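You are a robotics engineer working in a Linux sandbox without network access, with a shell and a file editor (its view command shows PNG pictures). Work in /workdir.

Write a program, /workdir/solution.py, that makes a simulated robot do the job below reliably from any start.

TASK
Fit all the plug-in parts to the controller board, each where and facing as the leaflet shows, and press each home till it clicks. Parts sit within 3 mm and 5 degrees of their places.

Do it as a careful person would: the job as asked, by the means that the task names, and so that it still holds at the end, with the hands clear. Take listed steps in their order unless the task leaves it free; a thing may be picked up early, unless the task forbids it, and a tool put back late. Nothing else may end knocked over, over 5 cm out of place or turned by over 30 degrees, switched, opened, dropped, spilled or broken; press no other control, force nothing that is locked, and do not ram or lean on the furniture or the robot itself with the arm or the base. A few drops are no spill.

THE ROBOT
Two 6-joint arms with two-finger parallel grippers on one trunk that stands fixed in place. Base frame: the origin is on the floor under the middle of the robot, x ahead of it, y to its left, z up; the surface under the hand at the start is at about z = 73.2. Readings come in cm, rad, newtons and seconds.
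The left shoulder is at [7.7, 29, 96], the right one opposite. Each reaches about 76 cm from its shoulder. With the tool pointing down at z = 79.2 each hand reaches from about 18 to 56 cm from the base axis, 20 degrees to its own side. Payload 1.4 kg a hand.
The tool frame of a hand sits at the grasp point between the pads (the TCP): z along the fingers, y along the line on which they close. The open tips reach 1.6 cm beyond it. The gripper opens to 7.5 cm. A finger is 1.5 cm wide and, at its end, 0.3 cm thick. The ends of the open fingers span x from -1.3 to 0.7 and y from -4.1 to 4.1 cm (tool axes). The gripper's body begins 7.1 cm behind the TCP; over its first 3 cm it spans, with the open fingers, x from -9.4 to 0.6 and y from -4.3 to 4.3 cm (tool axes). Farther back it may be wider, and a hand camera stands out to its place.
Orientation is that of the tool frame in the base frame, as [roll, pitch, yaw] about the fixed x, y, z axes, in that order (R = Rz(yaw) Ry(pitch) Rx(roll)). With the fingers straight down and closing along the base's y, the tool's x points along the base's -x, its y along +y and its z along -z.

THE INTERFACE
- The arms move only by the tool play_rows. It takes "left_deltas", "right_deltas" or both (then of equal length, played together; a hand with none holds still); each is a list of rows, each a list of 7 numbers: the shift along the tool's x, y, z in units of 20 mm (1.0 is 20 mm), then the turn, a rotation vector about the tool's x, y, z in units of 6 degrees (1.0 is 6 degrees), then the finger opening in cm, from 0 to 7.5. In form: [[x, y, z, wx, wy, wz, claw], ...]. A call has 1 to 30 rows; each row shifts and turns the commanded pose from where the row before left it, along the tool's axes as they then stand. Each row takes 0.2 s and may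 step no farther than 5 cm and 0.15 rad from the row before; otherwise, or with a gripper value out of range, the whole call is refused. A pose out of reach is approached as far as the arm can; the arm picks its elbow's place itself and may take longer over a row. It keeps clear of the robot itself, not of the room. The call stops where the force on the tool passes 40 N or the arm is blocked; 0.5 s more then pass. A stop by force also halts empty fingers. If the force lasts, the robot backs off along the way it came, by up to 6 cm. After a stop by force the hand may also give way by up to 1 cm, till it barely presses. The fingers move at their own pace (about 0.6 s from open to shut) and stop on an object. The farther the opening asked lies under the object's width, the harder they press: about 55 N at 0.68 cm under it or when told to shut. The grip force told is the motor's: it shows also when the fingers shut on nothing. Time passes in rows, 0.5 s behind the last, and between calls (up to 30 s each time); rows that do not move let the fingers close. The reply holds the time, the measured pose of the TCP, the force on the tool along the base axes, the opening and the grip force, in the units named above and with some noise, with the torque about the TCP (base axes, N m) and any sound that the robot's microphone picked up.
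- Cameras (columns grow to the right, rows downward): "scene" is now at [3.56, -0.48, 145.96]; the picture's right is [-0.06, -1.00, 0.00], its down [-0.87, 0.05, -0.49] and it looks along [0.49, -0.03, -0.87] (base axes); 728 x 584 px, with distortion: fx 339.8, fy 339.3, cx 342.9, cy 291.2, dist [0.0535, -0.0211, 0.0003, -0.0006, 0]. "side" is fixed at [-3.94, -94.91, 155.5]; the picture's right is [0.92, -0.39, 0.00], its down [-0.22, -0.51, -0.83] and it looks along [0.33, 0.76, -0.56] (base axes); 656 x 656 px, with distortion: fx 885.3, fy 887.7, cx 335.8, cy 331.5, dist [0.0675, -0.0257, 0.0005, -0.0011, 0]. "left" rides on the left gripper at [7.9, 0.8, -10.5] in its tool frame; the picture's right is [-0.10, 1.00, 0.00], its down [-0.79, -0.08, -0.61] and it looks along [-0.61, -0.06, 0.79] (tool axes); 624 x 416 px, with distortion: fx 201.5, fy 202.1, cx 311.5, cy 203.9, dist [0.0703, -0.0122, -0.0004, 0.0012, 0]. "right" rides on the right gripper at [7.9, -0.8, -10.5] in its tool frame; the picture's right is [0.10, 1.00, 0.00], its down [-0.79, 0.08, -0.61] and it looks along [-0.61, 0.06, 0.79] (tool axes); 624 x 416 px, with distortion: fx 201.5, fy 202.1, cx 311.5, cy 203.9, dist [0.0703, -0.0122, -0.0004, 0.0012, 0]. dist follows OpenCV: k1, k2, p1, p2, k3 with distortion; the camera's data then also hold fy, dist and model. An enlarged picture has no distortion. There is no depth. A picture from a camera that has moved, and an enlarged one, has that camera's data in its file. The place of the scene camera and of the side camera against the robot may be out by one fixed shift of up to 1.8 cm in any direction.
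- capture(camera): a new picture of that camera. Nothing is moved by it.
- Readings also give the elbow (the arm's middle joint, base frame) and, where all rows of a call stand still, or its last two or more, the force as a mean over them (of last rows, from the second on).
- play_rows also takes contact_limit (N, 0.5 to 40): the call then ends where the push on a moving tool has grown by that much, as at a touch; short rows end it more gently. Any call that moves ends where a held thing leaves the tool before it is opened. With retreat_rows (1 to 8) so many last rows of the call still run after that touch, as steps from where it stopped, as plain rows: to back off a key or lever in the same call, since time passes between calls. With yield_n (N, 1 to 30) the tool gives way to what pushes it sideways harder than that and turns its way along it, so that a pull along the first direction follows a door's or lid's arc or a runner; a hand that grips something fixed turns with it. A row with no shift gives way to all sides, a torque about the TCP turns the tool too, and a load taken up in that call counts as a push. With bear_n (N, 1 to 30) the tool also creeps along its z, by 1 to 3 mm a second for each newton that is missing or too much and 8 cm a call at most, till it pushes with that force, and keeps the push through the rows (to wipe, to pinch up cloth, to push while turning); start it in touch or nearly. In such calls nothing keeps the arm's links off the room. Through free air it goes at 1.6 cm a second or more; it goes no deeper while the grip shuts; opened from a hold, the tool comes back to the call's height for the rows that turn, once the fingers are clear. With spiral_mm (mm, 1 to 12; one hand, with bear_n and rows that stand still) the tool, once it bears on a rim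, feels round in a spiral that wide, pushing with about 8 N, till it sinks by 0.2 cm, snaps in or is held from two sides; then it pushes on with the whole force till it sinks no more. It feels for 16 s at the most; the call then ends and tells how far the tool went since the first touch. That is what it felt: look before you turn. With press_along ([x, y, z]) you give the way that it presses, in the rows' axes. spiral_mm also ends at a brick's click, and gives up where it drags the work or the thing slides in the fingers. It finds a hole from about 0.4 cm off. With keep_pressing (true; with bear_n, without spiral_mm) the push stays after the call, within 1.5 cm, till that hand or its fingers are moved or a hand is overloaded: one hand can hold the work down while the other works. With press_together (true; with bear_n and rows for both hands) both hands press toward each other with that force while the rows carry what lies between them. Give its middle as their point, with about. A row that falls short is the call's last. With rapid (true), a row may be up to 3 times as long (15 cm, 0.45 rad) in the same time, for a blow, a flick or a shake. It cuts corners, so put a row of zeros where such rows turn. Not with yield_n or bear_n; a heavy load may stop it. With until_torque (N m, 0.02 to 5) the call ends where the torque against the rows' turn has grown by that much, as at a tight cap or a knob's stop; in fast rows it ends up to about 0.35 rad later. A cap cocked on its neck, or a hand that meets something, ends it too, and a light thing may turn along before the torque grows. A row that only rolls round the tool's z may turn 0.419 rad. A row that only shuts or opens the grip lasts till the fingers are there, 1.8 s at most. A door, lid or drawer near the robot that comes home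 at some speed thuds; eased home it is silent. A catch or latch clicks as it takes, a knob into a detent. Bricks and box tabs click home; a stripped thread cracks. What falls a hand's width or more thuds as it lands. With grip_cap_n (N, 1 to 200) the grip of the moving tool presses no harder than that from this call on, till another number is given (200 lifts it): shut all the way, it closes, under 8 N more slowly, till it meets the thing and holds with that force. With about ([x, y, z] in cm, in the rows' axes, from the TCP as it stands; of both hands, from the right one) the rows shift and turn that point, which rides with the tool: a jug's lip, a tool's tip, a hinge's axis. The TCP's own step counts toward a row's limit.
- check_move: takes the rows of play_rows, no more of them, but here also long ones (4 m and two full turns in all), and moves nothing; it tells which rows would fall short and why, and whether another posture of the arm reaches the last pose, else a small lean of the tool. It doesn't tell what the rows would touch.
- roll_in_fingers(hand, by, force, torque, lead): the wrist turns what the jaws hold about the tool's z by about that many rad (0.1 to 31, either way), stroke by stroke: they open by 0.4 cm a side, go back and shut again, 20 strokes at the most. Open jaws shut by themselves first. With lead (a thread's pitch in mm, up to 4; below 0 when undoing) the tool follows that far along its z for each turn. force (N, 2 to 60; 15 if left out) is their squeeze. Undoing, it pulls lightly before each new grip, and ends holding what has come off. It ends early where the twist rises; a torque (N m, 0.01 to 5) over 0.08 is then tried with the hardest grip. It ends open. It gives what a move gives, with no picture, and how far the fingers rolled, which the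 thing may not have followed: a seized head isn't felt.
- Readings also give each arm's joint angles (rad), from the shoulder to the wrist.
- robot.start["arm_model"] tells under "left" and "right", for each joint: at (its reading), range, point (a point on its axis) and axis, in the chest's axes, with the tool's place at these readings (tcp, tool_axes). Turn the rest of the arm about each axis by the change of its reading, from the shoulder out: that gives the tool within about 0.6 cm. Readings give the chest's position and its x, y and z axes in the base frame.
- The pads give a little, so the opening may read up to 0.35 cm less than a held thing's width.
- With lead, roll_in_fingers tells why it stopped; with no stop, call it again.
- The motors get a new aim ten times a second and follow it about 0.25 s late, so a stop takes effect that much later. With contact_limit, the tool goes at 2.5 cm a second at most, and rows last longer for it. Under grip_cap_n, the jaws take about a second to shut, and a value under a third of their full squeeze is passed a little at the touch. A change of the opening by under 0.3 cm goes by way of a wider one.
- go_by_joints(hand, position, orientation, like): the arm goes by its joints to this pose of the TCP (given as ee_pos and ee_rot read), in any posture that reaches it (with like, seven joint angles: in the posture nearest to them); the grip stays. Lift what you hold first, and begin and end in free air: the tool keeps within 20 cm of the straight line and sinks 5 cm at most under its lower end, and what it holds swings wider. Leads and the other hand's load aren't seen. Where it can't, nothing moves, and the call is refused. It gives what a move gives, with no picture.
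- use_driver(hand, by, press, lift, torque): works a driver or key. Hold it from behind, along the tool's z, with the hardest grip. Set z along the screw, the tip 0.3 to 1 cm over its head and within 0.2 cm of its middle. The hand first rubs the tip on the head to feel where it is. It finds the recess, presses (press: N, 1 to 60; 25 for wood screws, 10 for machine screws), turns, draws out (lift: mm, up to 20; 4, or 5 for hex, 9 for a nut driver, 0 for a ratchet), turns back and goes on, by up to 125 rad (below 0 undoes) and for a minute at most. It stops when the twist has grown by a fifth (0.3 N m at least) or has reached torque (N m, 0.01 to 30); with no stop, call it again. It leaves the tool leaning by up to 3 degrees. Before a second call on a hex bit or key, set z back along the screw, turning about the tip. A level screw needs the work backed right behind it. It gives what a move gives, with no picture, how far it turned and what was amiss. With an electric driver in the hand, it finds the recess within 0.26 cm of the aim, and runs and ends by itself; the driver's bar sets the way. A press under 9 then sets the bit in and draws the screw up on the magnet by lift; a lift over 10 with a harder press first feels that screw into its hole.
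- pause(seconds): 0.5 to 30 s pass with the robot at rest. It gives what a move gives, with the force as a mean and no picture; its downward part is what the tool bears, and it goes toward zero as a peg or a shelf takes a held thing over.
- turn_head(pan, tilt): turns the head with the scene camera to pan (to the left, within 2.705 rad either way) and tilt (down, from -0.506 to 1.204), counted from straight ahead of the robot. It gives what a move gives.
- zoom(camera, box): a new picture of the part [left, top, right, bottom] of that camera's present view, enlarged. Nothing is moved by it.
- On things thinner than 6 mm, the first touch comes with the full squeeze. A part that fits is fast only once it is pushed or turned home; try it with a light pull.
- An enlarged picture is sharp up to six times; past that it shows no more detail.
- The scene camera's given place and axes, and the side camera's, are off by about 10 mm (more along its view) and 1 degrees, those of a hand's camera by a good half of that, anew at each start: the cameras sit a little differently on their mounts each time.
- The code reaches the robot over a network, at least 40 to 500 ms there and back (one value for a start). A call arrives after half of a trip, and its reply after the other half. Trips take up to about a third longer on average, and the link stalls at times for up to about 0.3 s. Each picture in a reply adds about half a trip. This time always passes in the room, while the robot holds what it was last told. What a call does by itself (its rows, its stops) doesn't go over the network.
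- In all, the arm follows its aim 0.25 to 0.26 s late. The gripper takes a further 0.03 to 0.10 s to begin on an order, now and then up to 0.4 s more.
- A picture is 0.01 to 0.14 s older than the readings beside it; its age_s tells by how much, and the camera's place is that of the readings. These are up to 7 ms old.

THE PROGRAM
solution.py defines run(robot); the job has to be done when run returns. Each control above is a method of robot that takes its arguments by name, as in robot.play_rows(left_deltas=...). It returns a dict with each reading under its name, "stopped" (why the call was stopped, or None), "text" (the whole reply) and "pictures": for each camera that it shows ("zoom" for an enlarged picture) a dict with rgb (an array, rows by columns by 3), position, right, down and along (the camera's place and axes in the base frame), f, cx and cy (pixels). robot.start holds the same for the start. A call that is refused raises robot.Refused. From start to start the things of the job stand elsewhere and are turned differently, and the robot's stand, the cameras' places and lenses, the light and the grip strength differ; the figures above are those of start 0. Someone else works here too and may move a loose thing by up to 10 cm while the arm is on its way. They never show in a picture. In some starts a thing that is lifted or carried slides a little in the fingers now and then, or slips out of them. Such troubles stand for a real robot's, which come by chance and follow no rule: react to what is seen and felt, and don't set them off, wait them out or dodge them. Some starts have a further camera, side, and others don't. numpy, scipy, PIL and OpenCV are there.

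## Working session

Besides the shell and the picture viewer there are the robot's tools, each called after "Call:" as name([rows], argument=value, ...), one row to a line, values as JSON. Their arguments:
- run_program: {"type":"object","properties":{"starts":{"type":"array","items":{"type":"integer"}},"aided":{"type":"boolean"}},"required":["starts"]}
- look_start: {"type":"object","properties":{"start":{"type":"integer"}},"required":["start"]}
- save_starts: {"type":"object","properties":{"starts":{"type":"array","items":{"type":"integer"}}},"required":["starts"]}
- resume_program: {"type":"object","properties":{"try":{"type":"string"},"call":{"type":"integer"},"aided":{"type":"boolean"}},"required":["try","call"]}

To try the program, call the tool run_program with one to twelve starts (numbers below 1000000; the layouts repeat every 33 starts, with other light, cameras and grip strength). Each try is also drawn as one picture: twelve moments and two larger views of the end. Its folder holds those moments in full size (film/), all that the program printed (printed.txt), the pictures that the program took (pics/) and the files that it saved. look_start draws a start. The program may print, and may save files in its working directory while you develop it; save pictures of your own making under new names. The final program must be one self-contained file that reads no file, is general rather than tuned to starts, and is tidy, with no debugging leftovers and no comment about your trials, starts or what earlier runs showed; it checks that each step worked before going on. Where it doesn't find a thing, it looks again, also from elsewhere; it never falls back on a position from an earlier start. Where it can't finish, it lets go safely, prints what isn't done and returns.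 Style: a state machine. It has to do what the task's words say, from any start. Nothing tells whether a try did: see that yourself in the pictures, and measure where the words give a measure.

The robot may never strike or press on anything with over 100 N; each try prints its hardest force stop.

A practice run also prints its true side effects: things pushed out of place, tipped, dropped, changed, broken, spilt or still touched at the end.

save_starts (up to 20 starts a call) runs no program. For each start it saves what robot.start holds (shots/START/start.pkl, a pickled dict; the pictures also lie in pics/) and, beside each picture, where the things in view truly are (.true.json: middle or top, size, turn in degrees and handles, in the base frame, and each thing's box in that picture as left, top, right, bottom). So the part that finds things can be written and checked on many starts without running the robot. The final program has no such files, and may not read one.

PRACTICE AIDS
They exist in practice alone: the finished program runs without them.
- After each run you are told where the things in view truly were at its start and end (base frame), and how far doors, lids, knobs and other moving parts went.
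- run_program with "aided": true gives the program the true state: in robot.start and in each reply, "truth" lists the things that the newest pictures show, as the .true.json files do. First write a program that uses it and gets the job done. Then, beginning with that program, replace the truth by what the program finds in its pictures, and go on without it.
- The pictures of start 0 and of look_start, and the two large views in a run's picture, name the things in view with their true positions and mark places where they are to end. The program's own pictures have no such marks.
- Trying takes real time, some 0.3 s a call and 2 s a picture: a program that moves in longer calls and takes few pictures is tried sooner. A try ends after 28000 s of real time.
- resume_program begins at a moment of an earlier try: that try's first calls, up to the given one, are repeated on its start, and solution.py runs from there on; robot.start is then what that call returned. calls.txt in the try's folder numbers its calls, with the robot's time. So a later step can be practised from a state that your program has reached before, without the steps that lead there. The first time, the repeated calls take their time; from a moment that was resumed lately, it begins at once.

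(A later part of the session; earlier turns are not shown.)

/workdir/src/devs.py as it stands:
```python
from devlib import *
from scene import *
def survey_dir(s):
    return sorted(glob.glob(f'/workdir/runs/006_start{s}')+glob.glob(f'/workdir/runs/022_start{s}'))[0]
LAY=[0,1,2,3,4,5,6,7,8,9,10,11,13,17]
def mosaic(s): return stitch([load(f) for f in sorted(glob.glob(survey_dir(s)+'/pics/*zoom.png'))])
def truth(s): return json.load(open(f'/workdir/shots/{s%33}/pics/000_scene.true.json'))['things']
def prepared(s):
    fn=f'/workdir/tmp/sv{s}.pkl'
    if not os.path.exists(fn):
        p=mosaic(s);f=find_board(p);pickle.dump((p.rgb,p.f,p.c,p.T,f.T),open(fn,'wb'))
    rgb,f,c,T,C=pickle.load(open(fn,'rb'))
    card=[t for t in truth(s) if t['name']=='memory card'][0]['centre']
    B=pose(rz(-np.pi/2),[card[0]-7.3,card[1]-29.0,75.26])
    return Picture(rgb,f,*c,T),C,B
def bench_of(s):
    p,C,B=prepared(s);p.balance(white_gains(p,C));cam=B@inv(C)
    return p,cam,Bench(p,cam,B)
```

```bash
cd /workdir; cat src/things.py src/arms.py
```

```text
from vision import *

# ---------------------------------------------------------------- the board and its parts
# Axes of the board and of a fitted part: x to the right, y to the back, z up.
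# The board's origin is the middle of its top; a part's is the middle of its pins' ends.

BOARD_HEIGHT = 2.06
DRIVER_PLACES = (-4.5, -1.5, 1.5, 4.5)


def box(x, y, width, depth, z0, z1, material, weight=1.0):
    return x - width / 2, x + width / 2, y - depth / 2, y + depth / 2, z0, z1, material, weight


def socket(x, y, width, depth, height, slot_width, slot_depth, material):
    wall_x, wall_y = (width - slot_width) / 2, (depth - slot_depth) / 2
    return ([box(x, y + s * (depth - wall_y) / 2, width, wall_y, 0, height, material) for s in (-1, 1)] +
            [box(x + s * (width - wall_x) / 2, y, wall_x, slot_depth, 0, height, material) for s in (-1, 1)])


def board_model():
    boxes = [box(0, 0, 18.0, 12.28, -0.16, 0, "pcb"), box(0, -0.25, 20.9, 14.8, -BOARD_HEIGHT, -1.26, "steel", 0)]
    for s in (-1, 1):
        boxes += [box(11.6 * s, -0.25, 2.3, 2.4, -BOARD_HEIGHT, -1.7, "steel", 0),
                  box(11.75 * s, -0.25, 0.9, 0.9, -1.7, -1.35, "silver", 0), box(7.0 * s, 3.62, 1.41, 1.41, 0, 1.16, "white")]
        boxes += socket(-5.0, -0.374 + 0.888 * s, 5.07, 0.548, 0.79, 4.77, 0.17, "white")
    for x, colour in zip(DRIVER_PLACES, ("blue", "blue", "blue", "purple")):
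        for s, material in ((-1, "red"), (1, colour)):
            boxes += socket(x + 0.638 * s, 3.62, 0.544, 2.256, 0.785, 0.19, 1.89, material)
    boxes.append(box(0.8, -0.27, 1.72, 2.3, 0, 1.06, "white"))
    boxes += socket(5.805, -0.366, 2.8, 0.64, 1.34, 2.53, 0.26, "white")
    for x, width, material in ((-6.6, 2.366, "green"), (-3.41, 1.859, "orange"), (-0.505, 1.343, "grey")):
        boxes += socket(x, -4.576, width, 1.027, 1.064, width - 0.342, 0.685, material)
    for x in (3.0, 6.407):
        boxes += socket(x, -4.566, 1.865, 0.526, 0.86, 1.55, 0.21, "white") + [box(x, -4.566, 0.3, 0.21, 0, 0.86, "white")]
    return Model(boxes)


def driver_model(colour):
    boxes = [box(0, 0, 1.515, 2.03, 0.86, 1.015, colour), (-0.7575, -0.425, -1.015, 1.015, 1.015, 1.15, "red"),
             box(0.15, 0, 1.1, 1.38, 1.015, 1.34, colour)]
    boxes += [box(0.15 + 0.2465 * i, 0, 0.114, 1.38, 1.34, 2.32, colour) for i in range(-2, 3)]
    for s, material in ((-1, "red"), (1, "black")):
        boxes.append(box(0.635 * s, 0, 0.25, 2.03, 0.61, 0.86, material))
        boxes += [box(0.635 * s, 0.254 * (i - 3.5), 0.064, 0.064, 0, 0.61, "gold", 0.4) for i in range(8)]
    return Model(boxes)


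def processor_model():
    boxes = [box(0, 0, 5.1, 2.11, 0.87, 1.03, "blue"), (-2.01, 0.78, -0.83, 0.83, 1.03, 1.79, "silver"),
             (1.12, 2.44, -0.8, 0.8, 1.03, 1.22, "white")]
    for s in (-1, 1):
        boxes.append(box(0, 0.889 * s, 4.85, 0.25, 0.62, 0.87, "black"))
        boxes += [box(0.254 * (i - 9), 0.889 * s, 0.064, 0.064, 0, 0.62, "gold", 0.3) for i in range(19)]
    return Model(boxes)


def relay_model():
    return Model([box(0, 0, 1.53, 2.25, 0.92, 3.4, "yellow"), box(0, 0.735, 1.35, 0.543, 3.3, 3.404, "black"),
                  box(0, -0.63, 0.5, 0.08, 0, 0.92, "gold", 0.5)] +
                 [box(0.407 * s, 0.59, 0.08, 0.467, 0, 0.92, "gold", 0.5) for s in (-1, 1)])


def card_model():
    return Model([box(0, 0, 2.4, 0.206, 0, 3.2, "black"), (-1.045, 1.045, -0.107, 0, 1.35, 3.09, "white")])


def plug_model(poles, colour):
    boxes = [box(0, 0, 0.508 * poles + 0.09, 1.5, 0.8, 2.08, colour),
             box(0, 0.14, 0.508 * poles - 0.06, 0.617, 0, 0.8, colour)]
    for x in 0.508 * (np.arange(poles) - (poles - 1) / 2):
        boxes += [box(x, 0.337, 0.35, 0.528, 2.0, 2.084, "black"), box(x, -0.75, 0.3, 0.04, 1.45, 1.75, "silver", 0.1)]
    return Model(boxes)


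def fuse_model(colour):
    return Model([box(0, 0, 1.87, 0.39, 0.68, 1.8, colour), box(0, 0, 1.9, 0.48, 1.8, 1.93, colour)] +
                 [box(0.48 * s, 0, 0.51, 0.065, 0, 0.68, "silver") for s in (-1, 1)])


def bridge_model():
    boxes = [box(0, 0, 15.4, 4.35, 2.77, 3.12, "orange")]
    for s in (-1, 1):
        boxes += [box(7.0 * s, 0, 1.3, 2.15, 0.92, 2.77, "orange"), box(7.0 * s, 0, 0.5, 0.5, 0, 0.92, "orange", 0.3),
                  box(2.61 * s, 0, 3.93, 3.93, 3.12, 4.08, "black")]
    return Model(boxes)


def resting_turns(model):
    """The turns that lay a model on each side on which it can lie."""
    volumes = (model.hi - model.lo).prod(1)
    middle = volumes @ (model.lo + model.hi) / 2 / volumes.sum()
    planes = ConvexHull(model.corners).equations
    gaps = -(planes[:, :3] @ middle + planes[:, 3])
    downs = [np.array([0.0, 0.0, -1.0])]
    for k in np.argsort(gaps):
        down = planes[k, :3]
        if (gaps[k] * planes[:, :3] @ down - gaps).max() < 1e-6 and max(down @ d for d in downs) < 0.98:
            downs.append(down)
    return [tool_frame(-down, np.eye(3)[1 if abs(down[1]) < 0.7 else 2]).T for down in downs]


class Kind:
    """A kind of part: its shape, how deep it goes into its socket and whether it fits turned half round."""

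    def __init__(self, name, model, depth, reversible=False):
        self.name, self.model, self.depth, self.reversible = name, model, depth, reversible
        areas = np.sort(model.hi - model.lo, axis=1)[:, 1:].prod(1)
        shares = np.bincount(model.material, areas) / areas.sum()
        self.colour, self.shares = shares.argmax(), {m: share for m, share in enumerate(shares) if share > 0.06}
        self.rests = resting_turns(model)


BOARD = board_model()
KINDS = {kind.name: kind for kind in (
    Kind("blue driver", driver_model("blue"), 0.61), Kind("purple driver", driver_model("purple"), 0.61),
    Kind("processor", processor_model(), 0.62), Kind("relay", relay_model(), 0.92), Kind("card", card_model(), 1.15),
    Kind("green plug", plug_model(4, "green"), 0.8), Kind("orange plug", plug_model(3, "orange"), 0.8),
    Kind("grey plug", plug_model(2, "grey"), 0.8), Kind("red fuse", fuse_model("red"), 0.68, True),
    Kind("green fuse", fuse_model("green"), 0.68, True), Kind("bridge", bridge_model(), 0.92, True))}

# The leaflet's steps in their order: the place's name, the part, and where its origin ends on the board.
STEPS = (
    ("X", "blue driver", (-4.5, 3.62, 0.175)), ("Y", "blue driver", (-1.5, 3.62, 0.175)),
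    ("Z", "blue driver", (1.5, 3.62, 0.175)), ("E", "purple driver", (4.5, 3.62, 0.175)),
    ("CPU", "processor", (-5.0, -0.374, 0.17)), ("HEAT", "relay", (0.8, -0.32, 0.14)),
    ("CARD", "card", (5.805, -0.366, 0.19)), ("POWER", "green plug", (-6.6, -4.716, 0.26)),
    ("BED", "orange plug", (-3.41, -4.716, 0.26)), ("FAN", "grey plug", (-0.505, -4.716, 0.26)),
    ("10 A", "red fuse", (3.0, -4.566, 0.18)), ("30 A", "green fuse", (6.407, -4.566, 0.18)),
    ("posts", "bridge", (0.0, 3.62, 0.24)))

# ---------------------------------------------------------------- the gripper (tool axes)

TIP = 1.6
# Sections through a finger: z, the least and the greatest x, and its thickness behind the pad.
FINGER = ((1.6, -0.63, 0.45, 0.3), (0.0, -1.94, 0.5, 0.51), (-1.4, -3.2, 0.54, 0.74), (-3.5, -5.5, 0.6, 1.6),
          (-4.6, -9.4, 0.65, 2.4), (-5.7, -9.4, 0.7, 2.6))
# The outline of a finger as the hand's own camera sees it.
FINGER_OUTLINE = np.array([(-2.41, 0, -0.7), (-1.94, 0, 0), (-1.43, 0, 0.6), (-0.61, 0, 1.58), (0.32, 0, 1.6),
                           (0.4, 0.13, 1.6), (0.4, 0.24, 1.6), (0.45, 0.3, 1.39), (0.5, 0.51, 0),
                           (0.54, 0.74, -1.38), (0.6, 1.59, -3.5)])


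class Hull:
    """A convex blocker of sight, the hull of some points grown by a margin."""

    def __init__(self, points, margin):
        planes = ConvexHull(points).equations
        self.normals, self.levels = planes[:, :3], margin - planes[:, 3]

    def depths(self, C, rays):
        room = self.levels - self.normals @ inv(C)[:3, 3]
        rate = rays @ C[:3, :3] @ self.normals.T
        reach = room / np.where(np.abs(rate) < 1e-9, 1e-9, rate)
        near, far = np.where(rate < 0, reach, 0).max(1), np.where(rate >= 0, reach, np.inf).min(1)
        return np.where(near < far, near, np.inf)


def finger_hulls(side):
    corners = [[(x, side * y, z) for x in (x0, x1) for y in (0, thick)] for z, x0, x1, thick in FINGER]
    return [Hull(sum(corners[:3], []), 0.05), Hull(sum(corners[2:4], []), 0.1), Hull(sum(corners[3:], []), 0.1)]


FINGER_HULLS = {side: finger_hulls(side) for side in (-1, 1)}
PALM_HULL = Hull((-9.4, -6.4, -8.5) + CORNERS * (10.2, 12.8, 2.8), 0.1)
from things import *

# ---------------------------------------------------------------- an arm: its errors, its moves and its camera

STIFFNESS = np.array([80.0, 80.0, 80.0, 10.0, 10.0, 10.0])
FRICTION_LAG = np.array([0.007, 0.026, 0.018, 0.017, 0.016, 0.016])
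FLEX = 0.055
LINK_WEIGHTS = np.array([13.7, 9.8, 4.4, 3.9, 5.9])
HAND_PICTURE = np.array([624, 416])
# An arm's errors: joint offsets, play against the motor's pull, sag per N m, the camera's turn about the TCP, the TCP's shift.
OFFSET, PLAY, SAG, TURN, SHIFT = (slice(a, b) for a, b in ((0, 6), (6, 12), (12, 18), (18, 21), (21, 24)))
ERROR_MEAN = np.concatenate([np.zeros(6), [0.0025, 0.0, 0.0, 0.0, 0.001, 0.0003],
                             [0, 0.0008, 0.0005, 0.004, 0.004, 0], np.zeros(6)])
ERROR_SPREAD = np.concatenate([[0.015, 0.015, 0.02, 0.05, 0.05, 0.06], np.full(6, 0.001),
                               [1e-6, 0.0006, 0.0006, 0.004, 0.004, 1e-6], np.full(3, 0.012), np.full(3, 0.1)])


def gravity_torque(hand, q):
    T, points, axes = arm_chain(hand, q)
    centres = np.vstack([(points[1:4] + points[2:5]) / 2, points[4], apply(T, (-4.4, 0, -9))])
    arm = centres[None] - points[:, None]
    torque = (axes[:, None, 1] * arm[..., 0] - axes[:, None, 0] * arm[..., 1]) * LINK_WEIGHTS / 100
    return np.triu(torque, -1).sum(1)


def point_jacobian(hand, q, point):
    """How a point that rides on the tool (base frame) moves with each joint; 3 x 6."""
    _, points, axes = arm_chain(hand, q)
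    return np.cross(axes, point - points).T


class Stance:
    """What an arm's motors read at one moment, and what they were told."""

    def __init__(self, hand, read, aim):
        self.hand, self.read, self.aim = hand, read, aim
        self.pull = np.tanh((aim - read) / (0.7 * FRICTION_LAG))
        self.load = gravity_torque(hand, read)

    def joints(self, errors):
        give = errors[PLAY] * self.pull + FLEX * (self.aim - self.read)
        return self.read + errors[OFFSET] - give + errors[SAG] * self.load

    def tool(self, errors):
        return forward(self.hand, self.joints(errors)) @ pose(None, errors[SHIFT])


class Arm:
    """One arm. Its joint angles and poses are the true ones, as far as its errors are known."""

    def __init__(self, robot, hand):
        self.robot, self.hand = robot, hand
        self.errors = ERROR_MEAN.copy()
        self.lag = np.array([-FRICTION_LAG, FRICTION_LAG])
        self.claw = 7.5
        self.told = read_pose(robot.start, hand)
        self.aim = inverse(hand, self.told)
        self.hear(robot.start)
        own = robot.start["pictures"][hand]
        self.lens = own["f"], np.array([own["cx"], own["cy"]])
        self.mount = inv(self.told) @ Picture.of(own).T

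    def hear(self, reply):
        self.reply = reply
        read = inverse(self.hand, read_pose(reply, self.hand))
        self.stance = Stance(self.hand, joints_of(reply, self.hand) if read is None else read, self.aim)
        self.width = reply[self.hand + "_gripper_width"]
        self.force = np.array(reply.get(self.hand + "_mean force", reply[self.hand + "_force"]))

    @property
    def joints(self):
        return self.stance.joints(self.errors)

    @property
    def tool(self):
        return self.stance.tool(self.errors)

    def camera_on_tool(self, errors=None):
        return pose(rot((self.errors if errors is None else errors)[TURN])) @ self.mount

    def camera(self, stance=None, errors=None):
        errors = self.errors if errors is None else errors
        return (stance or self.stance).tool(errors) @ self.camera_on_tool(errors)

    def solve(self, T):
        return inverse(self.hand, T @ pose(None, -self.errors[SHIFT]))

    def motor_angles(self, q):
        return q - self.errors[OFFSET] - self.errors[SAG] * gravity_torque(self.hand, q)

    def lead(self, way):
        """How far the aim must lie beyond the joints to keep them going the given ways (-1 or 1 each)."""
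        return (1 + FLEX) * np.where(way > 0, self.lag[1], self.lag[0]) + self.errors[PLAY] * way

    def play(self, aims, claw=None, **options):
        """Give the motors these aims, a row each."""
        claws = np.broadcast_to(self.claw if claw is None else claw, len(aims))
        rows = []
        for aim, opening in zip(aims, claws):
            aim = np.clip(aim, JOINT_LOW + 0.01, JOINT_HIGH - 0.01)
            aim[2] = max(aim[2], 0.12 - FOREARM_BEND)
            goal, start = forward(self.hand, aim), self.told
            n = int(max(np.linalg.norm(goal[:3, 3] - start[:3, 3]) / 14.5, angle_between(goal, start) / 0.43)) + 1
            for k in range(1, n + 1):
                T = blend(start, goal, k / n)
                step, self.told = inv(self.told) @ T, T
                rows.append([*(step[:3, 3] / 2).tolist(), *(rotvec(step) / math.radians(6)).tolist(), float(opening)])
            self.aim, self.claw = aim, float(opening)
        if any(np.linalg.norm(row[:3]) > 2.45 or np.linalg.norm(row[3:6]) > 1.4 for row in rows):
            options["rapid"] = True
        sounds = ""
        for k in range(0, len(rows), 30):
            reply = self.robot.play_rows(**{self.hand + "_deltas": rows[k:k + 30]}, **options)
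            sounds += str(reply.get("heard", ""))
            if reply["stopped"]:
                self.told = read_pose(reply, self.hand)
                self.aim = joints_of(reply, self.hand)
            self.hear(reply)
            if reply["stopped"]:
                break
        return sounds

    def jump(self, aim):
        """Go to an aim by the robot's own planner, which also puts the commanded pose beyond doubt."""
        T = forward(self.hand, aim)
        reply = self.robot.go_by_joints(hand=self.hand, position=T[:3, 3].tolist(),
                                        orientation=Rotation.from_matrix(T[:3, :3]).as_euler("xyz").tolist())
        self.aim, self.told = np.array(aim, float), T
        self.hear(reply)

    def move(self, path, claw=None, pace=1.0, rest=1, **options):
        """Go through the joint angles of a path, leading each joint by its friction."""
        q, aims = self.joints, []
        begin, lead = q, np.clip(self.aim - self.motor_angles(q), *(0.6 * self.lag))
        for goal in path:
            A, B = forward(self.hand, q), forward(self.hand, goal)
            n = int(max(np.linalg.norm(B[:3, 3] - A[:3, 3]) / 4.5, np.abs(goal - q).max() / 0.2) / pace) + 1
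            way = np.where(np.abs(goal - q) > 0.002, np.sign(goal - q), 0)
            lead = np.where(way == 0, lead, self.lead(way))
            aims += [self.motor_angles(q + (goal - q) * k / n) + lead for k in range(1, n + 1)]
            begin, q = q, goal
        sounds = self.play(aims + aims[-1:] * rest, claw, **options)
        self.learn_lag(np.where(np.abs(q - begin) > 0.015, way, 0))
        return sounds

    def creep(self, wanted, tries=10):
        """Nudge single joints till wanted(), the change that each still needs, is zero. True if it got there."""
        extra = np.zeros(6)
        for _ in range(tries):
            change, q = wanted(), self.joints
            if not change.any():
                return True
            way = np.sign(change)
            extra = np.where(extra * way > 0, extra, 0)
            easy = self.stance.read + np.clip(self.aim - self.stance.read, *(0.6 * self.lag))
            aim = np.where(way == 0, easy, self.motor_angles(q + change) + self.lead(way) + extra)
            self.play([aim, aim])
            extra = np.where((self.joints - q) * way < 0.4 * np.abs(change), extra + 0.0025 * way, 0)
        return not wanted().any()

    def push(self, q, point, force, rows=2):
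        """Bear down with a force at a point, about the joint angles q."""
        J = point_jacobian(self.hand, q, point)
        aim = self.motor_angles(q) + self.lag.mean(0) - J[2] * force / 100 / STIFFNESS
        return self.play([(self.aim + aim) / 2] + [aim] * rows)

    def learn_lag(self, way):
        lag = self.aim - self.stance.read
        for j in np.flatnonzero(way):
            if 0.3 < lag[j] * way[j] / FRICTION_LAG[j] < 2.0:
                self.lag[int(way[j] > 0), j] += 0.25 * (lag[j] - self.lag[int(way[j] > 0), j])

    def line(self, goal, step=1.5):
        """Joint angles along the straight way to a tool pose."""
        start = self.tool
        n = int(max(np.linalg.norm(goal[:3, 3] - start[:3, 3]) / step, angle_between(start, goal) / 0.1)) + 1
        return [self.solve(blend(start, goal, k / n)) for k in range(1, n + 1)]

    def grip(self, claw, rows=3, **options):
        return self.play([self.aim] * rows, claw, **options)

    def look(self, target=None, zoom=3.0):
        """An enlarged picture of the hand's camera around a point (base frame), with the fingers as blockers."""
        f, centre = self.lens
        if target is not None:
            P = apply(inv(self.camera()), target)
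            centre = centre + f * P[:2] / P[2]
        half = HAND_PICTURE / zoom / 2
        centre = np.clip(centre, half, HAND_PICTURE - half)
        frame = np.concatenate([centre - half, centre + half]).round().astype(int).tolist()
        picture = Picture.of(self.robot.zoom(camera=self.hand, box=frame)["pictures"]["zoom"])
        picture.stance, picture.width = self.stance, self.width
        self.add_fingers(picture)
        return picture

    def add_fingers(self, picture):
        V = inv(self.camera_on_tool())
        picture.blockers = [(PALM_HULL, V)] + [(hull, V @ pose(None, (0, side * picture.width / 2, 0)))
                                               for side in (-1, 1) for hull in FINGER_HULLS[side]]

    def find_fingers(self, pictures):
        """Correct the camera's place on the tool by where the open fingers lie in these pictures."""
        ends = np.repeat(FINGER_OUTLINE[:-1], 4, axis=0)
        along = np.repeat(np.diff(FINGER_OUTLINE, axis=0), 4, axis=0)
        outline = ends + along * np.tile((0.15, 0.38, 0.62, 0.85), len(FINGER_OUTLINE) - 1)[:, None]
        V = inv(self.mount)
        sets = []
        for picture in pictures:
            for side in (-1, 1):
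                Q = apply(V, outline * (1, side, 1) + (0, side * picture.width / 2, 0))
                t = picture.project(Q + 0.01 * (along * (1, side, 1)) @ V[:3, :3].T) - picture.project(Q)
                sets.append((picture, Q, side * t[:, ::-1] * (-1, 1) / np.linalg.norm(t, axis=1, keepdims=True)))

        def contrast(shifts):
            total = 0.0
            for picture, Q, inward in sets:
                uv = picture.project(Q + shifts[:, None])
                outside, inside = (picture.sample(uv + s * gap * inward) for s in (-1, 1))
                dark = 1 / (1 + (inside.max(-1) / 130) ** 6) / (1 + (np.ptp(inside, axis=-1) / 30) ** 4)
                step = np.linalg.norm(outside - inside, axis=-1)
                total = total + (dark * step / (step + 40)).mean(1)
            return total / len(sets)

        shift = np.zeros(3)
        for spans, counts in (((1.2, 1.2, 1.8), (25, 25, 13)), ((0.12, 0.12, 0.36), (9, 9, 13)), ((0.04, 0.04, 0.1), (9, 9, 11))):
            gap = max(1.5, 1.2 * spans[0] / counts[0] * pictures[0].f / 13)
            grid = np.stack(np.meshgrid(*(np.linspace(-s, s, n) for s, n in zip(spans, counts))), -1).reshape(-1, 3)
            scores = contrast(shift + grid)
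            shift = shift + grid[np.argmax(scores)]
        self.mount = inv(shifted(V, shift))
        return scores.max(), shift


class Calibration:
    """The board's pose and both arms' errors, fitted to all sights of the board from the hands."""

    def __init__(self, arms, board):
        self.arms, self.first_guess, self.board, self.sights = arms, board, board, []
        self.state = np.zeros(4 + 24 * len(arms))
        self.spread = np.concatenate([(0.05, 1.5, 1.5, 0.3)] + [ERROR_SPREAD] * len(arms))

    def add(self, arm, picture, fitted):
        """Take in the board's fitted pose in a hand's picture."""
        doubt = 4 * np.linalg.inv(fitted.information + 1e-6 * np.eye(6))
        doubt += np.linalg.inv(information(0.0015, 0.035))
        self.sights.append((arm, picture.stance, fitted.T, np.linalg.cholesky(np.linalg.inv(doubt)).T))
        self.solve()

    def solve(self):
        for _ in range(3):
            H = np.diag(1 / self.spread ** 2)
            b = -H @ self.state
            for arm, stance, seen, weight in self.sights:
                miss, J = self.system(arm, stance, seen)
                miss, J = weight @ miss, weight @ J
                trust = 1 / (1 + miss @ miss / 40)
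                H += trust * J.T @ J
                b += trust * J.T @ miss
            self.state += np.linalg.solve(H, b)
            self.board = pose(rz(self.state[0]) @ self.first_guess[:3, :3], self.first_guess[:3, 3] + self.state[1:4])
            for k, arm in enumerate(self.arms):
                arm.errors = ERROR_MEAN + self.state[4 + 24 * k:28 + 24 * k]

    def system(self, arm, stance, seen):
        """How far the board is seen from where it is expected, and how that expectation changes with the state."""
        flange, points, axes = arm_chain(arm.hand, stance.joints(arm.errors))
        tool = flange @ pose(None, arm.errors[SHIFT])
        V = inv(tool @ arm.camera_on_tool())
        centre = apply(self.board, BOARD.centre)

        def turns(axes, points):
            return np.hstack([axes, np.cross(axes, centre - points)]).T

        joints, R = turns(axes, points), tool[:3, :3]
        J = np.zeros((6, len(self.state)))
        J[:, :1] = turns(np.array([[0.0, 0.0, 1.0]]), self.board[:3, 3])
        J[3:, 1:4] = np.eye(3)
        k = 4 + 24 * self.arms.index(arm)
        J[:, k:k + 24] = -np.hstack([joints, -joints * stance.pull, joints * stance.load, turns(R.T, tool[:3, 3]),
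                                     np.vstack([np.zeros((3, 3)), R])])
        return pose_error(seen, V @ self.board, BOARD.centre), np.vstack([V[:3, :3] @ J[:3], V[:3, :3] @ J[3:]])
```

```bash
cd /workdir; cat src/scene.py src/finder.py; cat tmp/d4.py
```

```text
from arms import *

# ---------------------------------------------------------------- the bench as the head's camera shows it

TABLE_GUESS = 73.2
SURVEY_F = 1650.0


def stitch(tiles):
    """One picture from enlarged pictures that share a camera pose."""
    spans = np.array([[-t.c / t.f, (t.size - 1 - t.c) / t.f] for t in tiles]) * SURVEY_F
    centre = -np.floor(spans[:, 0].min(0))
    width, height = (np.ceil(spans[:, 1].max(0)) + centre + 1).astype(int)
    rgb = np.zeros((height, width, 3), np.uint8)
    for t in tiles:
        s = SURVEY_F / t.f
        M = np.column_stack([s * np.eye(2), centre - s * t.c])
        seen = cv2.warpAffine(np.ones(t.rgb.shape[:2], np.uint8), M, (width, height), flags=cv2.INTER_NEAREST) > 0
        rgb[seen] = cv2.warpAffine(t.rgb, M, (width, height), flags=cv2.INTER_CUBIC, borderMode=cv2.BORDER_REPLICATE)[seen]
    return Picture(rgb, SURVEY_F, *centre, tiles[0].T)


def from_above(picture, camera, z, low, high, cell):
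    """The picture laid onto the level plane z: rows go along the base's x, columns along its y."""
    x, y = np.meshgrid(*(np.arange(a, b, cell) + cell / 2 for a, b in zip(low, high)), indexing="ij")
    return picture.sample(picture.project(apply(inv(camera), np.stack([x, y, np.full_like(x, z)], -1))))


def find_board(picture):
    """The board's fitted pose in the camera's frame."""
    low, cell, z = np.array([15.0, -45.0]), 0.3, TABLE_GUESS + BOARD_HEIGHT
    rgb = from_above(picture, picture.T, z, low, (70, 45), cell)
    green = ((rgb[..., 1] > 1.6 * rgb[..., 0]) & (rgb[..., 1] > 1.25 * rgb[..., 2])).astype(np.float32)
    x, y = np.meshgrid(*[np.arange(-45, 46) * cell] * 2, indexing="ij")
    found = []
    for yaw in np.radians(np.arange(-180, 0, 4)):
        beyond = np.maximum(np.abs(x * math.cos(yaw) + y * math.sin(yaw)) - 9, np.abs(y * math.cos(yaw) - x * math.sin(yaw)) - 6.1)
        shape = np.where(beyond < -1.2, 0.4, np.where(beyond < 0, 1.0, -1.0 * (beyond < 1.5)))
        score = cv2.filter2D(green, -1, shape.astype(np.float32), borderType=cv2.BORDER_CONSTANT)
        found.append((score.max(), yaw, low + cell * (np.array(np.unravel_index(score.argmax(), score.shape)) + 0.5)))
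    _, yaw, middle = max(found, key=lambda f: f[0])
    tries = [find_near(BOARD, picture, inv(picture.T) @ pose(rz(yaw + turn), (*middle, z)), 24, (-0.04, 0, 0.04),
                       information(0.03, 2.0), 4.0) for turn in (0, math.pi)]
    return max(tries, key=lambda f: f.support)


def white_gains(picture, C):
    """The colour gains that bring the board's white parts to their usual shade; None if too few are in view."""
    uv = grid(np.zeros(2), picture.size, 3).reshape(-1, 2)
    uv = uv[within(picture, BOARD, C, uv)]
    rays = picture.rays(uv)
    depth, hit, face = BOARD.cast(C, rays)
    white = (hit >= 0) & (BOARD.material[hit] == MATERIAL_INDEX["white"]) & (face == 5)
    white[white] = ~picture.hidden(rays[white] * depth[white, None])
    if white.sum() < 40:
        return None
    u, v = uv[white].astype(int).T
    rgb = picture.rgb[v, u].astype(float)
    level = rgb.sum(1)
    return 200 / np.median(rgb[(level >= np.percentile(level, 55)) & (level <= np.percentile(level, 90))], axis=0)


def grid(low, high, step):
    return np.stack(np.meshgrid(*(np.arange(a, b, step) for a, b in zip(low, high))), -1)


def within(picture, model, C, uv):
    corners = picture.project(apply(C, model.outline))
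    return np.all((uv >= corners.min(0)) & (uv <= corners.max(0)), axis=-1)


class Relief:
    """A map of the greatest height over each spot of the table."""

    LOW, SHAPE, CELL = np.array([5.0, -68.0]), (820, 1360), 0.1

    def __init__(self, heights):
        self.heights, self.grown = heights, {}

    def with_things(self, things):
        heights = self.heights.copy()
        for thing in things:
            window, tops = thing.tops()
            np.maximum(heights[window], tops, out=heights[window])
        return Relief(heights)

    def at(self, P, margin=0.0):
        """The greatest height within a margin of each point."""
        if margin not in self.grown:
            n = 2 * round(margin / self.CELL) + 1
            self.grown[margin] = cv2.dilate(self.heights, cv2.getStructuringElement(cv2.MORPH_ELLIPSE, (n, n)))
        cells = ((P[..., :2] - self.LOW) / self.CELL).astype(int)
        return self.grown[margin][np.clip(cells[..., 0], 0, self.SHAPE[0] - 1), np.clip(cells[..., 1], 0, self.SHAPE[1] - 1)]


class Thing:
    """A model at a pose T; that of a rough thing tells only what room it takes, not how it looks."""

    def __init__(self, model, T, rough=False):
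        self.model, self.T, self.rough, self.mapped = model, T, rough, (None,)

    @property
    def middle(self):
        return apply(self.T, self.model.centre)

    def tops(self):
        """The window of the relief map that the thing covers, and its heights there."""
        if self.mapped[0] is not self.T:
            cells = (apply(self.T, self.model.outline)[:, :2] - Relief.LOW) / Relief.CELL
            low, high = (np.clip(c, 0, Relief.SHAPE).astype(int) for c in (cells.min(0), cells.max(0) + 1))
            spots = Relief.LOW + (grid(low, high, 1).transpose(1, 0, 2) + 0.5) * Relief.CELL
            eye = self.middle + (0, 0, 500)
            rays = np.concatenate([(spots - eye[:2]) / 500, -np.ones(spots.shape[:2] + (1,))], -1)
            depth = self.model.depths(shifted(self.T, -eye), rays.reshape(-1, 3)).reshape(spots.shape[:2])
            self.mapped = self.T, np.s_[low[0]:high[0], low[1]:high[1]], (eye[2] - depth).astype(np.float32)
        return self.mapped[1:]


class Bench:
    """What stands still: the table, the board, and the foams, trays and leaflets around it."""

    FOAM_HEIGHT, CLUTTER_HEIGHT, LEAFLET_LEAN, CELL = 1.5, 3.0, 0.32, 0.2

    def __init__(self, picture, camera, board):
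        self.board, self.table = Thing(BOARD, board), board[2, 3] - BOARD_HEIGHT
        self.view = picture, camera
        r, g, b = np.moveaxis(self.from_above(self.FOAM_HEIGHT), 2, 0)
        self.foams = self.blocks((r > 1.22 * g) & (r < 1.7 * g) & (b > g) & (r > 120), "pink", 100, self.FOAM_HEIGHT)
        self.others = (self.blocks((r > 2.2 * g) & (r > 2.2 * b) & (g < 1.4 * b), "red", 25, self.CLUTTER_HEIGHT) +
                       self.blocks((g > 2.2 * b) & (r > g) & (r < 1.45 * g), "yellow", 17, self.CLUTTER_HEIGHT) +
                       self.leaflets())
        self.things = [self.board] + self.foams + self.others
        self.relief = Relief(np.full(Relief.SHAPE, self.table, np.float32)).with_things(self.things)

    def from_above(self, height):
        high = Relief.LOW + np.array(Relief.SHAPE) * Relief.CELL
        return from_above(*self.view, self.table + height, Relief.LOW, high, self.CELL)

    def regions(self, mask, least_area):
        """The corners (base frame) of the hulls around a mask's large regions."""
        mask = cv2.morphologyEx(mask.astype(np.uint8), cv2.MORPH_OPEN, np.ones((3, 3)))
        outlines = cv2.findContours(mask, cv2.RETR_EXTERNAL, cv2.CHAIN_APPROX_SIMPLE)[0]
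        return [Relief.LOW + (cv2.approxPolyDP(cv2.convexHull(c), 1.0, True)[:, 0, ::-1] + 0.5) * self.CELL
                for c in outlines if cv2.contourArea(c) * self.CELL ** 2 > least_area]

    def blocks(self, mask, material, least_area, height):
        found = []
        for corners in self.regions(mask, least_area):
            middle, size, turn = cv2.minAreaRect(corners.astype(np.float32))
            if middle[0] > self.board.T[0, 3] - 18 and max(size) < 30:
                model = Model([box(0, 0, size[0] + self.CELL, size[1] + self.CELL, 0, height, material)])
                found.append(Thing(model, pose(rz(math.radians(turn)), (*middle, self.table)), material != "pink"))
        return found

    def leaflets(self):
        rgb = self.from_above(0)
        found = []
        for corners in self.regions((rgb.min(2) > 110) & (np.ptp(rgb, axis=2) < 0.13 * rgb.max(2)), 60):
            edges = [(a, b) for a, b in zip(corners, np.roll(corners, 1, axis=0))
                     if abs(b[1] - a[1]) > 1.5 * abs(b[0] - a[0]) and self.board.T[0, 3] < (a[0] + b[0]) / 2 < corners[:, 0].mean()]
            if edges:
                a, b = sorted(max(edges, key=lambda e: abs(e[1][1] - e[0][1])), key=lambda p: -p[1])
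                R = rz(math.atan2(b[1] - a[1], b[0] - a[0])) @ rx(-self.LEAFLET_LEAN)
                model = Model([box(0, 0.4, np.linalg.norm(b - a) + 1.5, 1.4, 0, 29, "white")])
                found.append(Thing(model, pose(R, (*(a + b) / 2, self.table)), True))
        return found
from scene import *

# ---------------------------------------------------------------- finding a part in a picture

ANY_SHADE, UPPER_SHADE, SIDE_SHADE = np.array([(0.3, 1.2), (1.9, 1.0), (0.7, 0.55)], np.float32)
SUNK = 1.05


def likeness(misfit):
    return 1 / (1 + (misfit / 1.1) ** 3)


def render(model, T, C, rays):
    """The depth along each ray and the look of what it meets: twice the material, plus one on an upper face."""
    depth, hit, face = model.cast(C, rays)
    upper = T[2, face // 2] * (2 * (face % 2) - 1) > 0.6
    return depth, np.where(hit >= 0, 2 * model.material[hit] + upper, -1)


class Evidence:
    """For a grid over part of a picture: how much better each material explains it than what is known to be there."""

    def __init__(self, picture, camera, low, high, step, known, distance):
        self.picture, self.camera, self.step = picture, camera, step
        self.uv = grid(low, high, step)
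        self.rays = picture.rays(self.uv)
        self.rgb = sum(picture.sample(self.uv + 0.25 * step * np.array(d)) for d in ((1, 1), (1, -1), (-1, 1), (-1, -1))) / 4
        self.depth, look = np.full(self.uv.shape[:2], np.inf), np.full(self.uv.shape[:2], -1)
        self.blind = ~picture.inside(self.uv) | (self.rgb.max(2) < 1)
        for thing in known:
            C = inv(camera) @ thing.T
            near = within(picture, thing.model, C, self.uv)
            if near.any():
                depth, looks = render(thing.model, thing.T, C, self.rays[near])
                look[near] = np.where(depth < self.depth[near], looks, look[near])
                self.depth[near] = np.minimum(depth, self.depth[near])
                self.blind[near] |= np.isfinite(depth) & thing.rough
        for blocker, C in picture.blockers:
            self.blind |= np.isfinite(blocker.depths(C, self.rays.reshape(-1, 3))).reshape(self.blind.shape)
        around = self.surroundings(picture.f / distance)
        self.bounce = 0.65 + 0.35 * around[0] / (around[0] @ GREY + 1)[..., None]
        self.usual = np.max([likeness(1.7 * tint_misfit(self.rgb, colour, ANY_SHADE, 0.2)) for colour in around], axis=0)
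        self.usual[cv2.erode((look >= 0).astype(np.uint8), np.ones((3, 3))) > 0] = 0
        for k in np.unique(look[look >= 0]):
            near = cv2.dilate((look == k).astype(np.uint8), np.ones((3, 3))) > 0
            shade = SHADES[k // 2] * (1 if k % 2 else SIDE_SHADE)
            misfit = tint_misfit(self.rgb[near], COLOURS[k // 2], shade, 0.25)
            self.usual[near] = np.maximum(self.usual[near], likeness(misfit * (1.5 if k % 2 else 0.9)))
        self.gains = {}

    def surroundings(self, pixels_per_cm):
        """The prevailing colours at three places around each point."""
        picture = self.picture
        if picture.backdrop is None:
            shrink = int(pixels_per_cm / 3) + 1
            small = np.minimum(picture.image[shrink // 2::shrink, shrink // 2::shrink], 255).astype(np.uint8)
            padded = cv2.copyMakeBorder(small, *[20] * 4, cv2.BORDER_REFLECT)
            picture.backdrop = cv2.medianBlur(padded, 27)[20:-20, 20:-20].astype(np.float32), shrink
        small, shrink = picture.backdrop
        return [cv2.remap(small, (self.uv / shrink + side).astype(np.float32), None, cv2.INTER_LINEAR,
                          borderMode=cv2.BORDER_REPLICATE) for side in ((0, 3), (6, -4), (-6, -4))]

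    def gain(self, material, upper):
        if (material, upper) not in self.gains:
            colour = COLOURS[material] if upper else COLOURS[material] * self.bounce
            like = likeness(tint_misfit(self.rgb, colour, SHADES[material] * (UPPER_SHADE if upper else SIDE_SHADE)))
            self.gains[material, upper] = np.where(self.blind, 0, like - np.maximum(self.usual, 0.3)).astype(np.float32)
        return self.gains[material, upper]

    def surplus(self, material):
        return np.maximum(np.maximum(self.gain(material, 0), self.gain(material, 1)), 0)


def spots(evidence, kind, distance, allowed, count):
    """The pixels around which patches of a part's size and colours are left unexplained."""
    sigma = 0.4 * kind.model.radius * evidence.picture.f / distance / evidence.step
    amount = 1.0
    for material, share in kind.shares.items():
        surplus = evidence.surplus(material) * allowed
        patches = cv2.GaussianBlur(surplus, (0, 0), sigma) - cv2.GaussianBlur(surplus, (0, 0), 2.5 * sigma)
        amount = amount * (np.maximum(patches, 0) + 0.005) ** (share ** 0.5 / sum(s ** 0.5 for s in kind.shares.values()))
    found, least = [], max(0.2 * amount.max(), 0.012)
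    while len(found) < count and amount.max() > least:
        v, u = np.unravel_index(amount.argmax(), amount.shape)
        found.append(evidence.uv[v, u])
        cv2.circle(amount, (int(u), int(v)), int(2.4 * sigma), 0, -1)
    return found


class Sighting:
    """A part's pose in the base frame, with how well its areas and its edges agree with the picture."""

    def __init__(self, T, areas, edges):
        self.T, self.areas, self.edges, self.score = T, areas, edges, areas + edges


class Search:
    """The search for one kind of part around a pixel, in every way that it can lie."""

    def __init__(self, kind, picture, camera, pixel, bench, known):
        self.kind, self.model, self.picture, self.camera, self.known = kind, kind.model, picture, camera, known
        self.ray = camera[:3, :3] @ picture.rays(pixel)
        distance = (bench.table + 1.5 - camera[2, 3]) / self.ray[2]
        self.cell = self.model.radius ** 0.7 / 17
        self.play = int(0.45 * self.model.radius / self.cell)
        step = self.cell * picture.f / distance
        half = (1.45 * self.model.radius / self.cell + self.play + 4) * step
        self.seen = Evidence(picture, camera, pixel - half, pixel + half, step, known, distance)
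        self.gains = np.zeros((2 * len(MATERIALS) + 1,) + self.seen.depth.shape, np.float32)
        for m in np.unique(self.model.material):
            self.gains[2 * m:2 * m + 2] = self.seen.gain(m, 0), self.seen.gain(m, 1)
        self.gains[-1] = -0.5 * self.seen.surplus(kind.colour)
        a, b, c = self.model.high - self.model.low
        self.area = (a * b + b * c + a * c) / 3
        self.floors = self.find_floors(bench)

    def on_ray(self, z, ray=None):
        ray = self.ray if ray is None else ray
        return self.camera[:3, 3] + ray * (z - self.camera[2, 3]) / ray[2]

    def find_floors(self, bench):
        """The heights of the surfaces that the part may lie on here."""
        around = grid((-0.8, -0.8), (0.9, 0.9), 0.2).reshape(-1, 2)
        floors = []
        for z in bench.table + np.array([0.0, 0.8, Bench.FOAM_HEIGHT, BOARD_HEIGHT, BOARD_HEIGHT + 0.9]):
            heights = np.concatenate([bench.relief.at(self.on_ray(z + h)[:2] + around) for h in (0.3, 1.2)])
            if np.mean(np.abs(heights - z) < 0.25) > 0.08:
                floors.append(z)
        return [(z, z > bench.table + 1.2) for z in floors or [bench.table]]

    def rate(self, T, play):
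        """How well the areas agree at the best small shift of the pose T, and the pose so shifted."""
        seen, C = self.seen, inv(self.camera) @ T
        corners = (self.picture.project(apply(C, self.model.outline)) - seen.uv[0, 0]) / seen.step
        limits = np.array(seen.depth.shape[::-1]) - play
        (u0, v0), (u1, v1) = (np.clip(c, play, limits).astype(int) for c in (corners.min(0) - 2, corners.max(0) + 4))
        if min(u1 - u0, v1 - v0) < 3:
            return -1.0, T
        depth, look = (a.reshape(v1 - v0, -1) for a in render(self.model, T, C, seen.rays[v0:v1, u0:u1].reshape(-1, 3)))
        v, u = np.nonzero(cv2.dilate((look >= 0).astype(np.uint8), np.ones((5, 5))))
        look, depth = look[v, u], np.where(look >= 0, depth, 0)[v, u]
        shifts = grid((-play, -play), (play + 1, play + 1), 2 if play > 3 else 1).reshape(-1, 2)
        v, u = v + v0 + shifts[:, 1:], u + u0 + shifts[:, :1]
        scores = (self.gains[look, v, u] * (depth < seen.depth[v, u] + 0.05)).sum(1) * self.cell ** 2 / self.area
        middle = apply(C, self.model.centre)
        ray = self.picture.rays(self.picture.project(middle) + seen.step * shifts[scores.argmax()])
        middle = apply(T, self.model.centre)
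        return scores.max(), shifted(T, self.on_ray(middle[2], self.camera[:3, :3] @ ray) - middle)

    def lying(self, R, floor, ray=None):
        """The pose with the turn R, its middle on the ray and its lowest point on the floor."""
        z = floor - ((self.model.corners - self.model.centre) @ R[2]).min()
        return pose(R, self.on_ray(z, ray) - R @ self.model.centre)

    def climb(self, score, T, floor):
        for step in (0.2, 0.2, 0.2, 0.1, 0.1):
            ray = apply(T, self.model.centre) - self.camera[:3, 3]
            tries = [self.rate(self.lying(rot(s * step * axis) @ T[:3, :3], floor, ray), 2) for axis in np.eye(3) for s in (-1, 1)]
            score, T = max(tries + [(score + 0.01, T)], key=lambda t: t[0])
        return T

    def polish(self, T, firm):
        """Fit the edges from the pose T on; firm keeps its tilt."""
        picture, V = self.picture, inv(self.camera)
        blockers, picture.blockers = picture.blockers, picture.blockers + [
            (thing.model, V @ thing.T) for thing in self.known
            if np.linalg.norm(thing.middle - T[:3, 3]) < thing.model.radius + self.model.radius + 2]
        tilt, first = 0.03 if firm else 0.2, max(2.5, 1.8 * self.seen.step)
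        got = fit(self.model, [(picture, self.camera)], T, (first, 0.7 * first, 2.5, 2, 2),
                  (T, information((tilt, tilt, 0.5), (2, 2, 0.15 if firm else 0.4))), max(2.5, self.seen.step))
        picture.blockers = blockers
        return Sighting(got.T, self.rate(got.T, 0)[0], got.support * min(1.0, got.count / 40))

    def best(self, keep=5):
        """The best sightings, the best one first."""
        tries = []
        for k, rest in enumerate(self.kind.rests):
            floors = [z for z, _ in self.floors] + [z - SUNK for z, soft in self.floors if soft and k == 0]
            for floor in floors:
                for yaw in np.arange(0, math.pi * (1 if self.kind.reversible and abs(rest[2, 2]) > 0.9 else 2), math.pi / 9):
                    tries.append((*self.rate(self.lying(rz(yaw) @ rest, floor), self.play), floor))
        tries.sort(key=lambda t: -t[0])
        chosen = []
        for score, T, floor in tries:
            if len(chosen) < keep and all(angle_between(T, c[1]) > 0.6 or abs(floor - c[2]) > 0.5 for c in chosen):
                chosen.append((*self.rate(T, 2), floor))
        found = [self.polish(T, True) for _, T, _ in chosen]
        if max(s.edges for s in found) < 0.7:
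            for sighting in (self.polish(self.climb(*c), False) for c in chosen):
                sighting.score -= 0.06
                found.append(sighting)
        return sorted(found, key=lambda s: -s.score)
import sys,time;sys.path.insert(0,'/workdir/src')
from devs import *
from finder import *
NAMES={'blue driver':'stepper driver','purple driver':'stepper driver','processor':'processor module','relay':'relay','card':'memory card','bridge':'fan bridge'}
def tname(k): return NAMES.get(k,'terminal plug' if 'plug' in k else 'flat fuse')
ORDER=['bridge','processor','relay','purple driver','blue driver','blue driver','blue driver','green plug','orange plug','grey plug','red fuse','green fuse','card']
if __name__=='__main__':
  ims=[];labels=[]
  for s in map(int,sys.argv[1:]):
    t0=time.time();p,cam,b=bench_of(s);known=list(b.things);tr=truth(s)
    ev=Evidence(p,cam,np.zeros(2),p.size,3,known,85);t1=time.time();out=[];P=ev.rays@cam[:3,:3].T;P=cam[:3,3]+P*((b.table-cam[2,3])/P[...,2:]);allowed=(P[...,0]>b.board.T[0,3]-22)&(np.abs(P[...,1]-b.board.T[1,3])<50)&(P[...,0]<76)
    for name in ORDER:
        k=KINDS[name];c=[]
        for px in spots(ev,k,85,allowed,4):
            S=Search(k,p,cam,px,b,known)
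            c.append(S.best(4)[0])
            if c[-1].score>1.25: break
        c.sort(key=lambda s:-s.score)
        if not c: print('  none',name);continue
        th=Thing(k.model,c[0].T);known.append(th);near=within(p,k.model,inv(cam)@th.T,ev.uv);allowed[near]&=~np.isfinite(k.model.depths(inv(cam)@th.T,ev.rays[near]))
        t=min([t for t in tr if t['name']==tname(name)],key=lambda t:np.linalg.norm(th.middle-t['centre']))
        tilt=np.degrees(np.arccos(np.clip(th.T[2,2],-1,1)));yaw=np.degrees(np.arctan2(th.T[1,0],th.T[0,0]))
        d=th.middle-t['centre'];dy=wrap(np.radians(yaw-t['yaw'])*(2 if k.reversible else 1))*57.3/(2 if k.reversible else 1)
        bad=np.linalg.norm(d)>.9 or abs(tilt-t['tilt'])>12 or (abs(dy)>10 and abs(th.T[2,0])<.8)
        if bad: print('  %d %-13s a%.2f e%.2f next %.2f'%(s,name,c[0].areas,c[0].edges,c[1].score if len(c)>1 else 0),d.round(1),'tilt %.0f/%d dyaw %.0f'%(tilt,t['tilt'],dy))
        out.append('%.1f'%c[0].score);ims.append(overlay([(k.model,inv(cam)@th.T)],p,size=120,pad=8));labels.append('%d%s'%(s,'!'*int(bad)))
    print(s,'%.1f %.1f s'%(t1-t0,time.time()-t1),*out)
  montage(ims,13,labels=labels)
```

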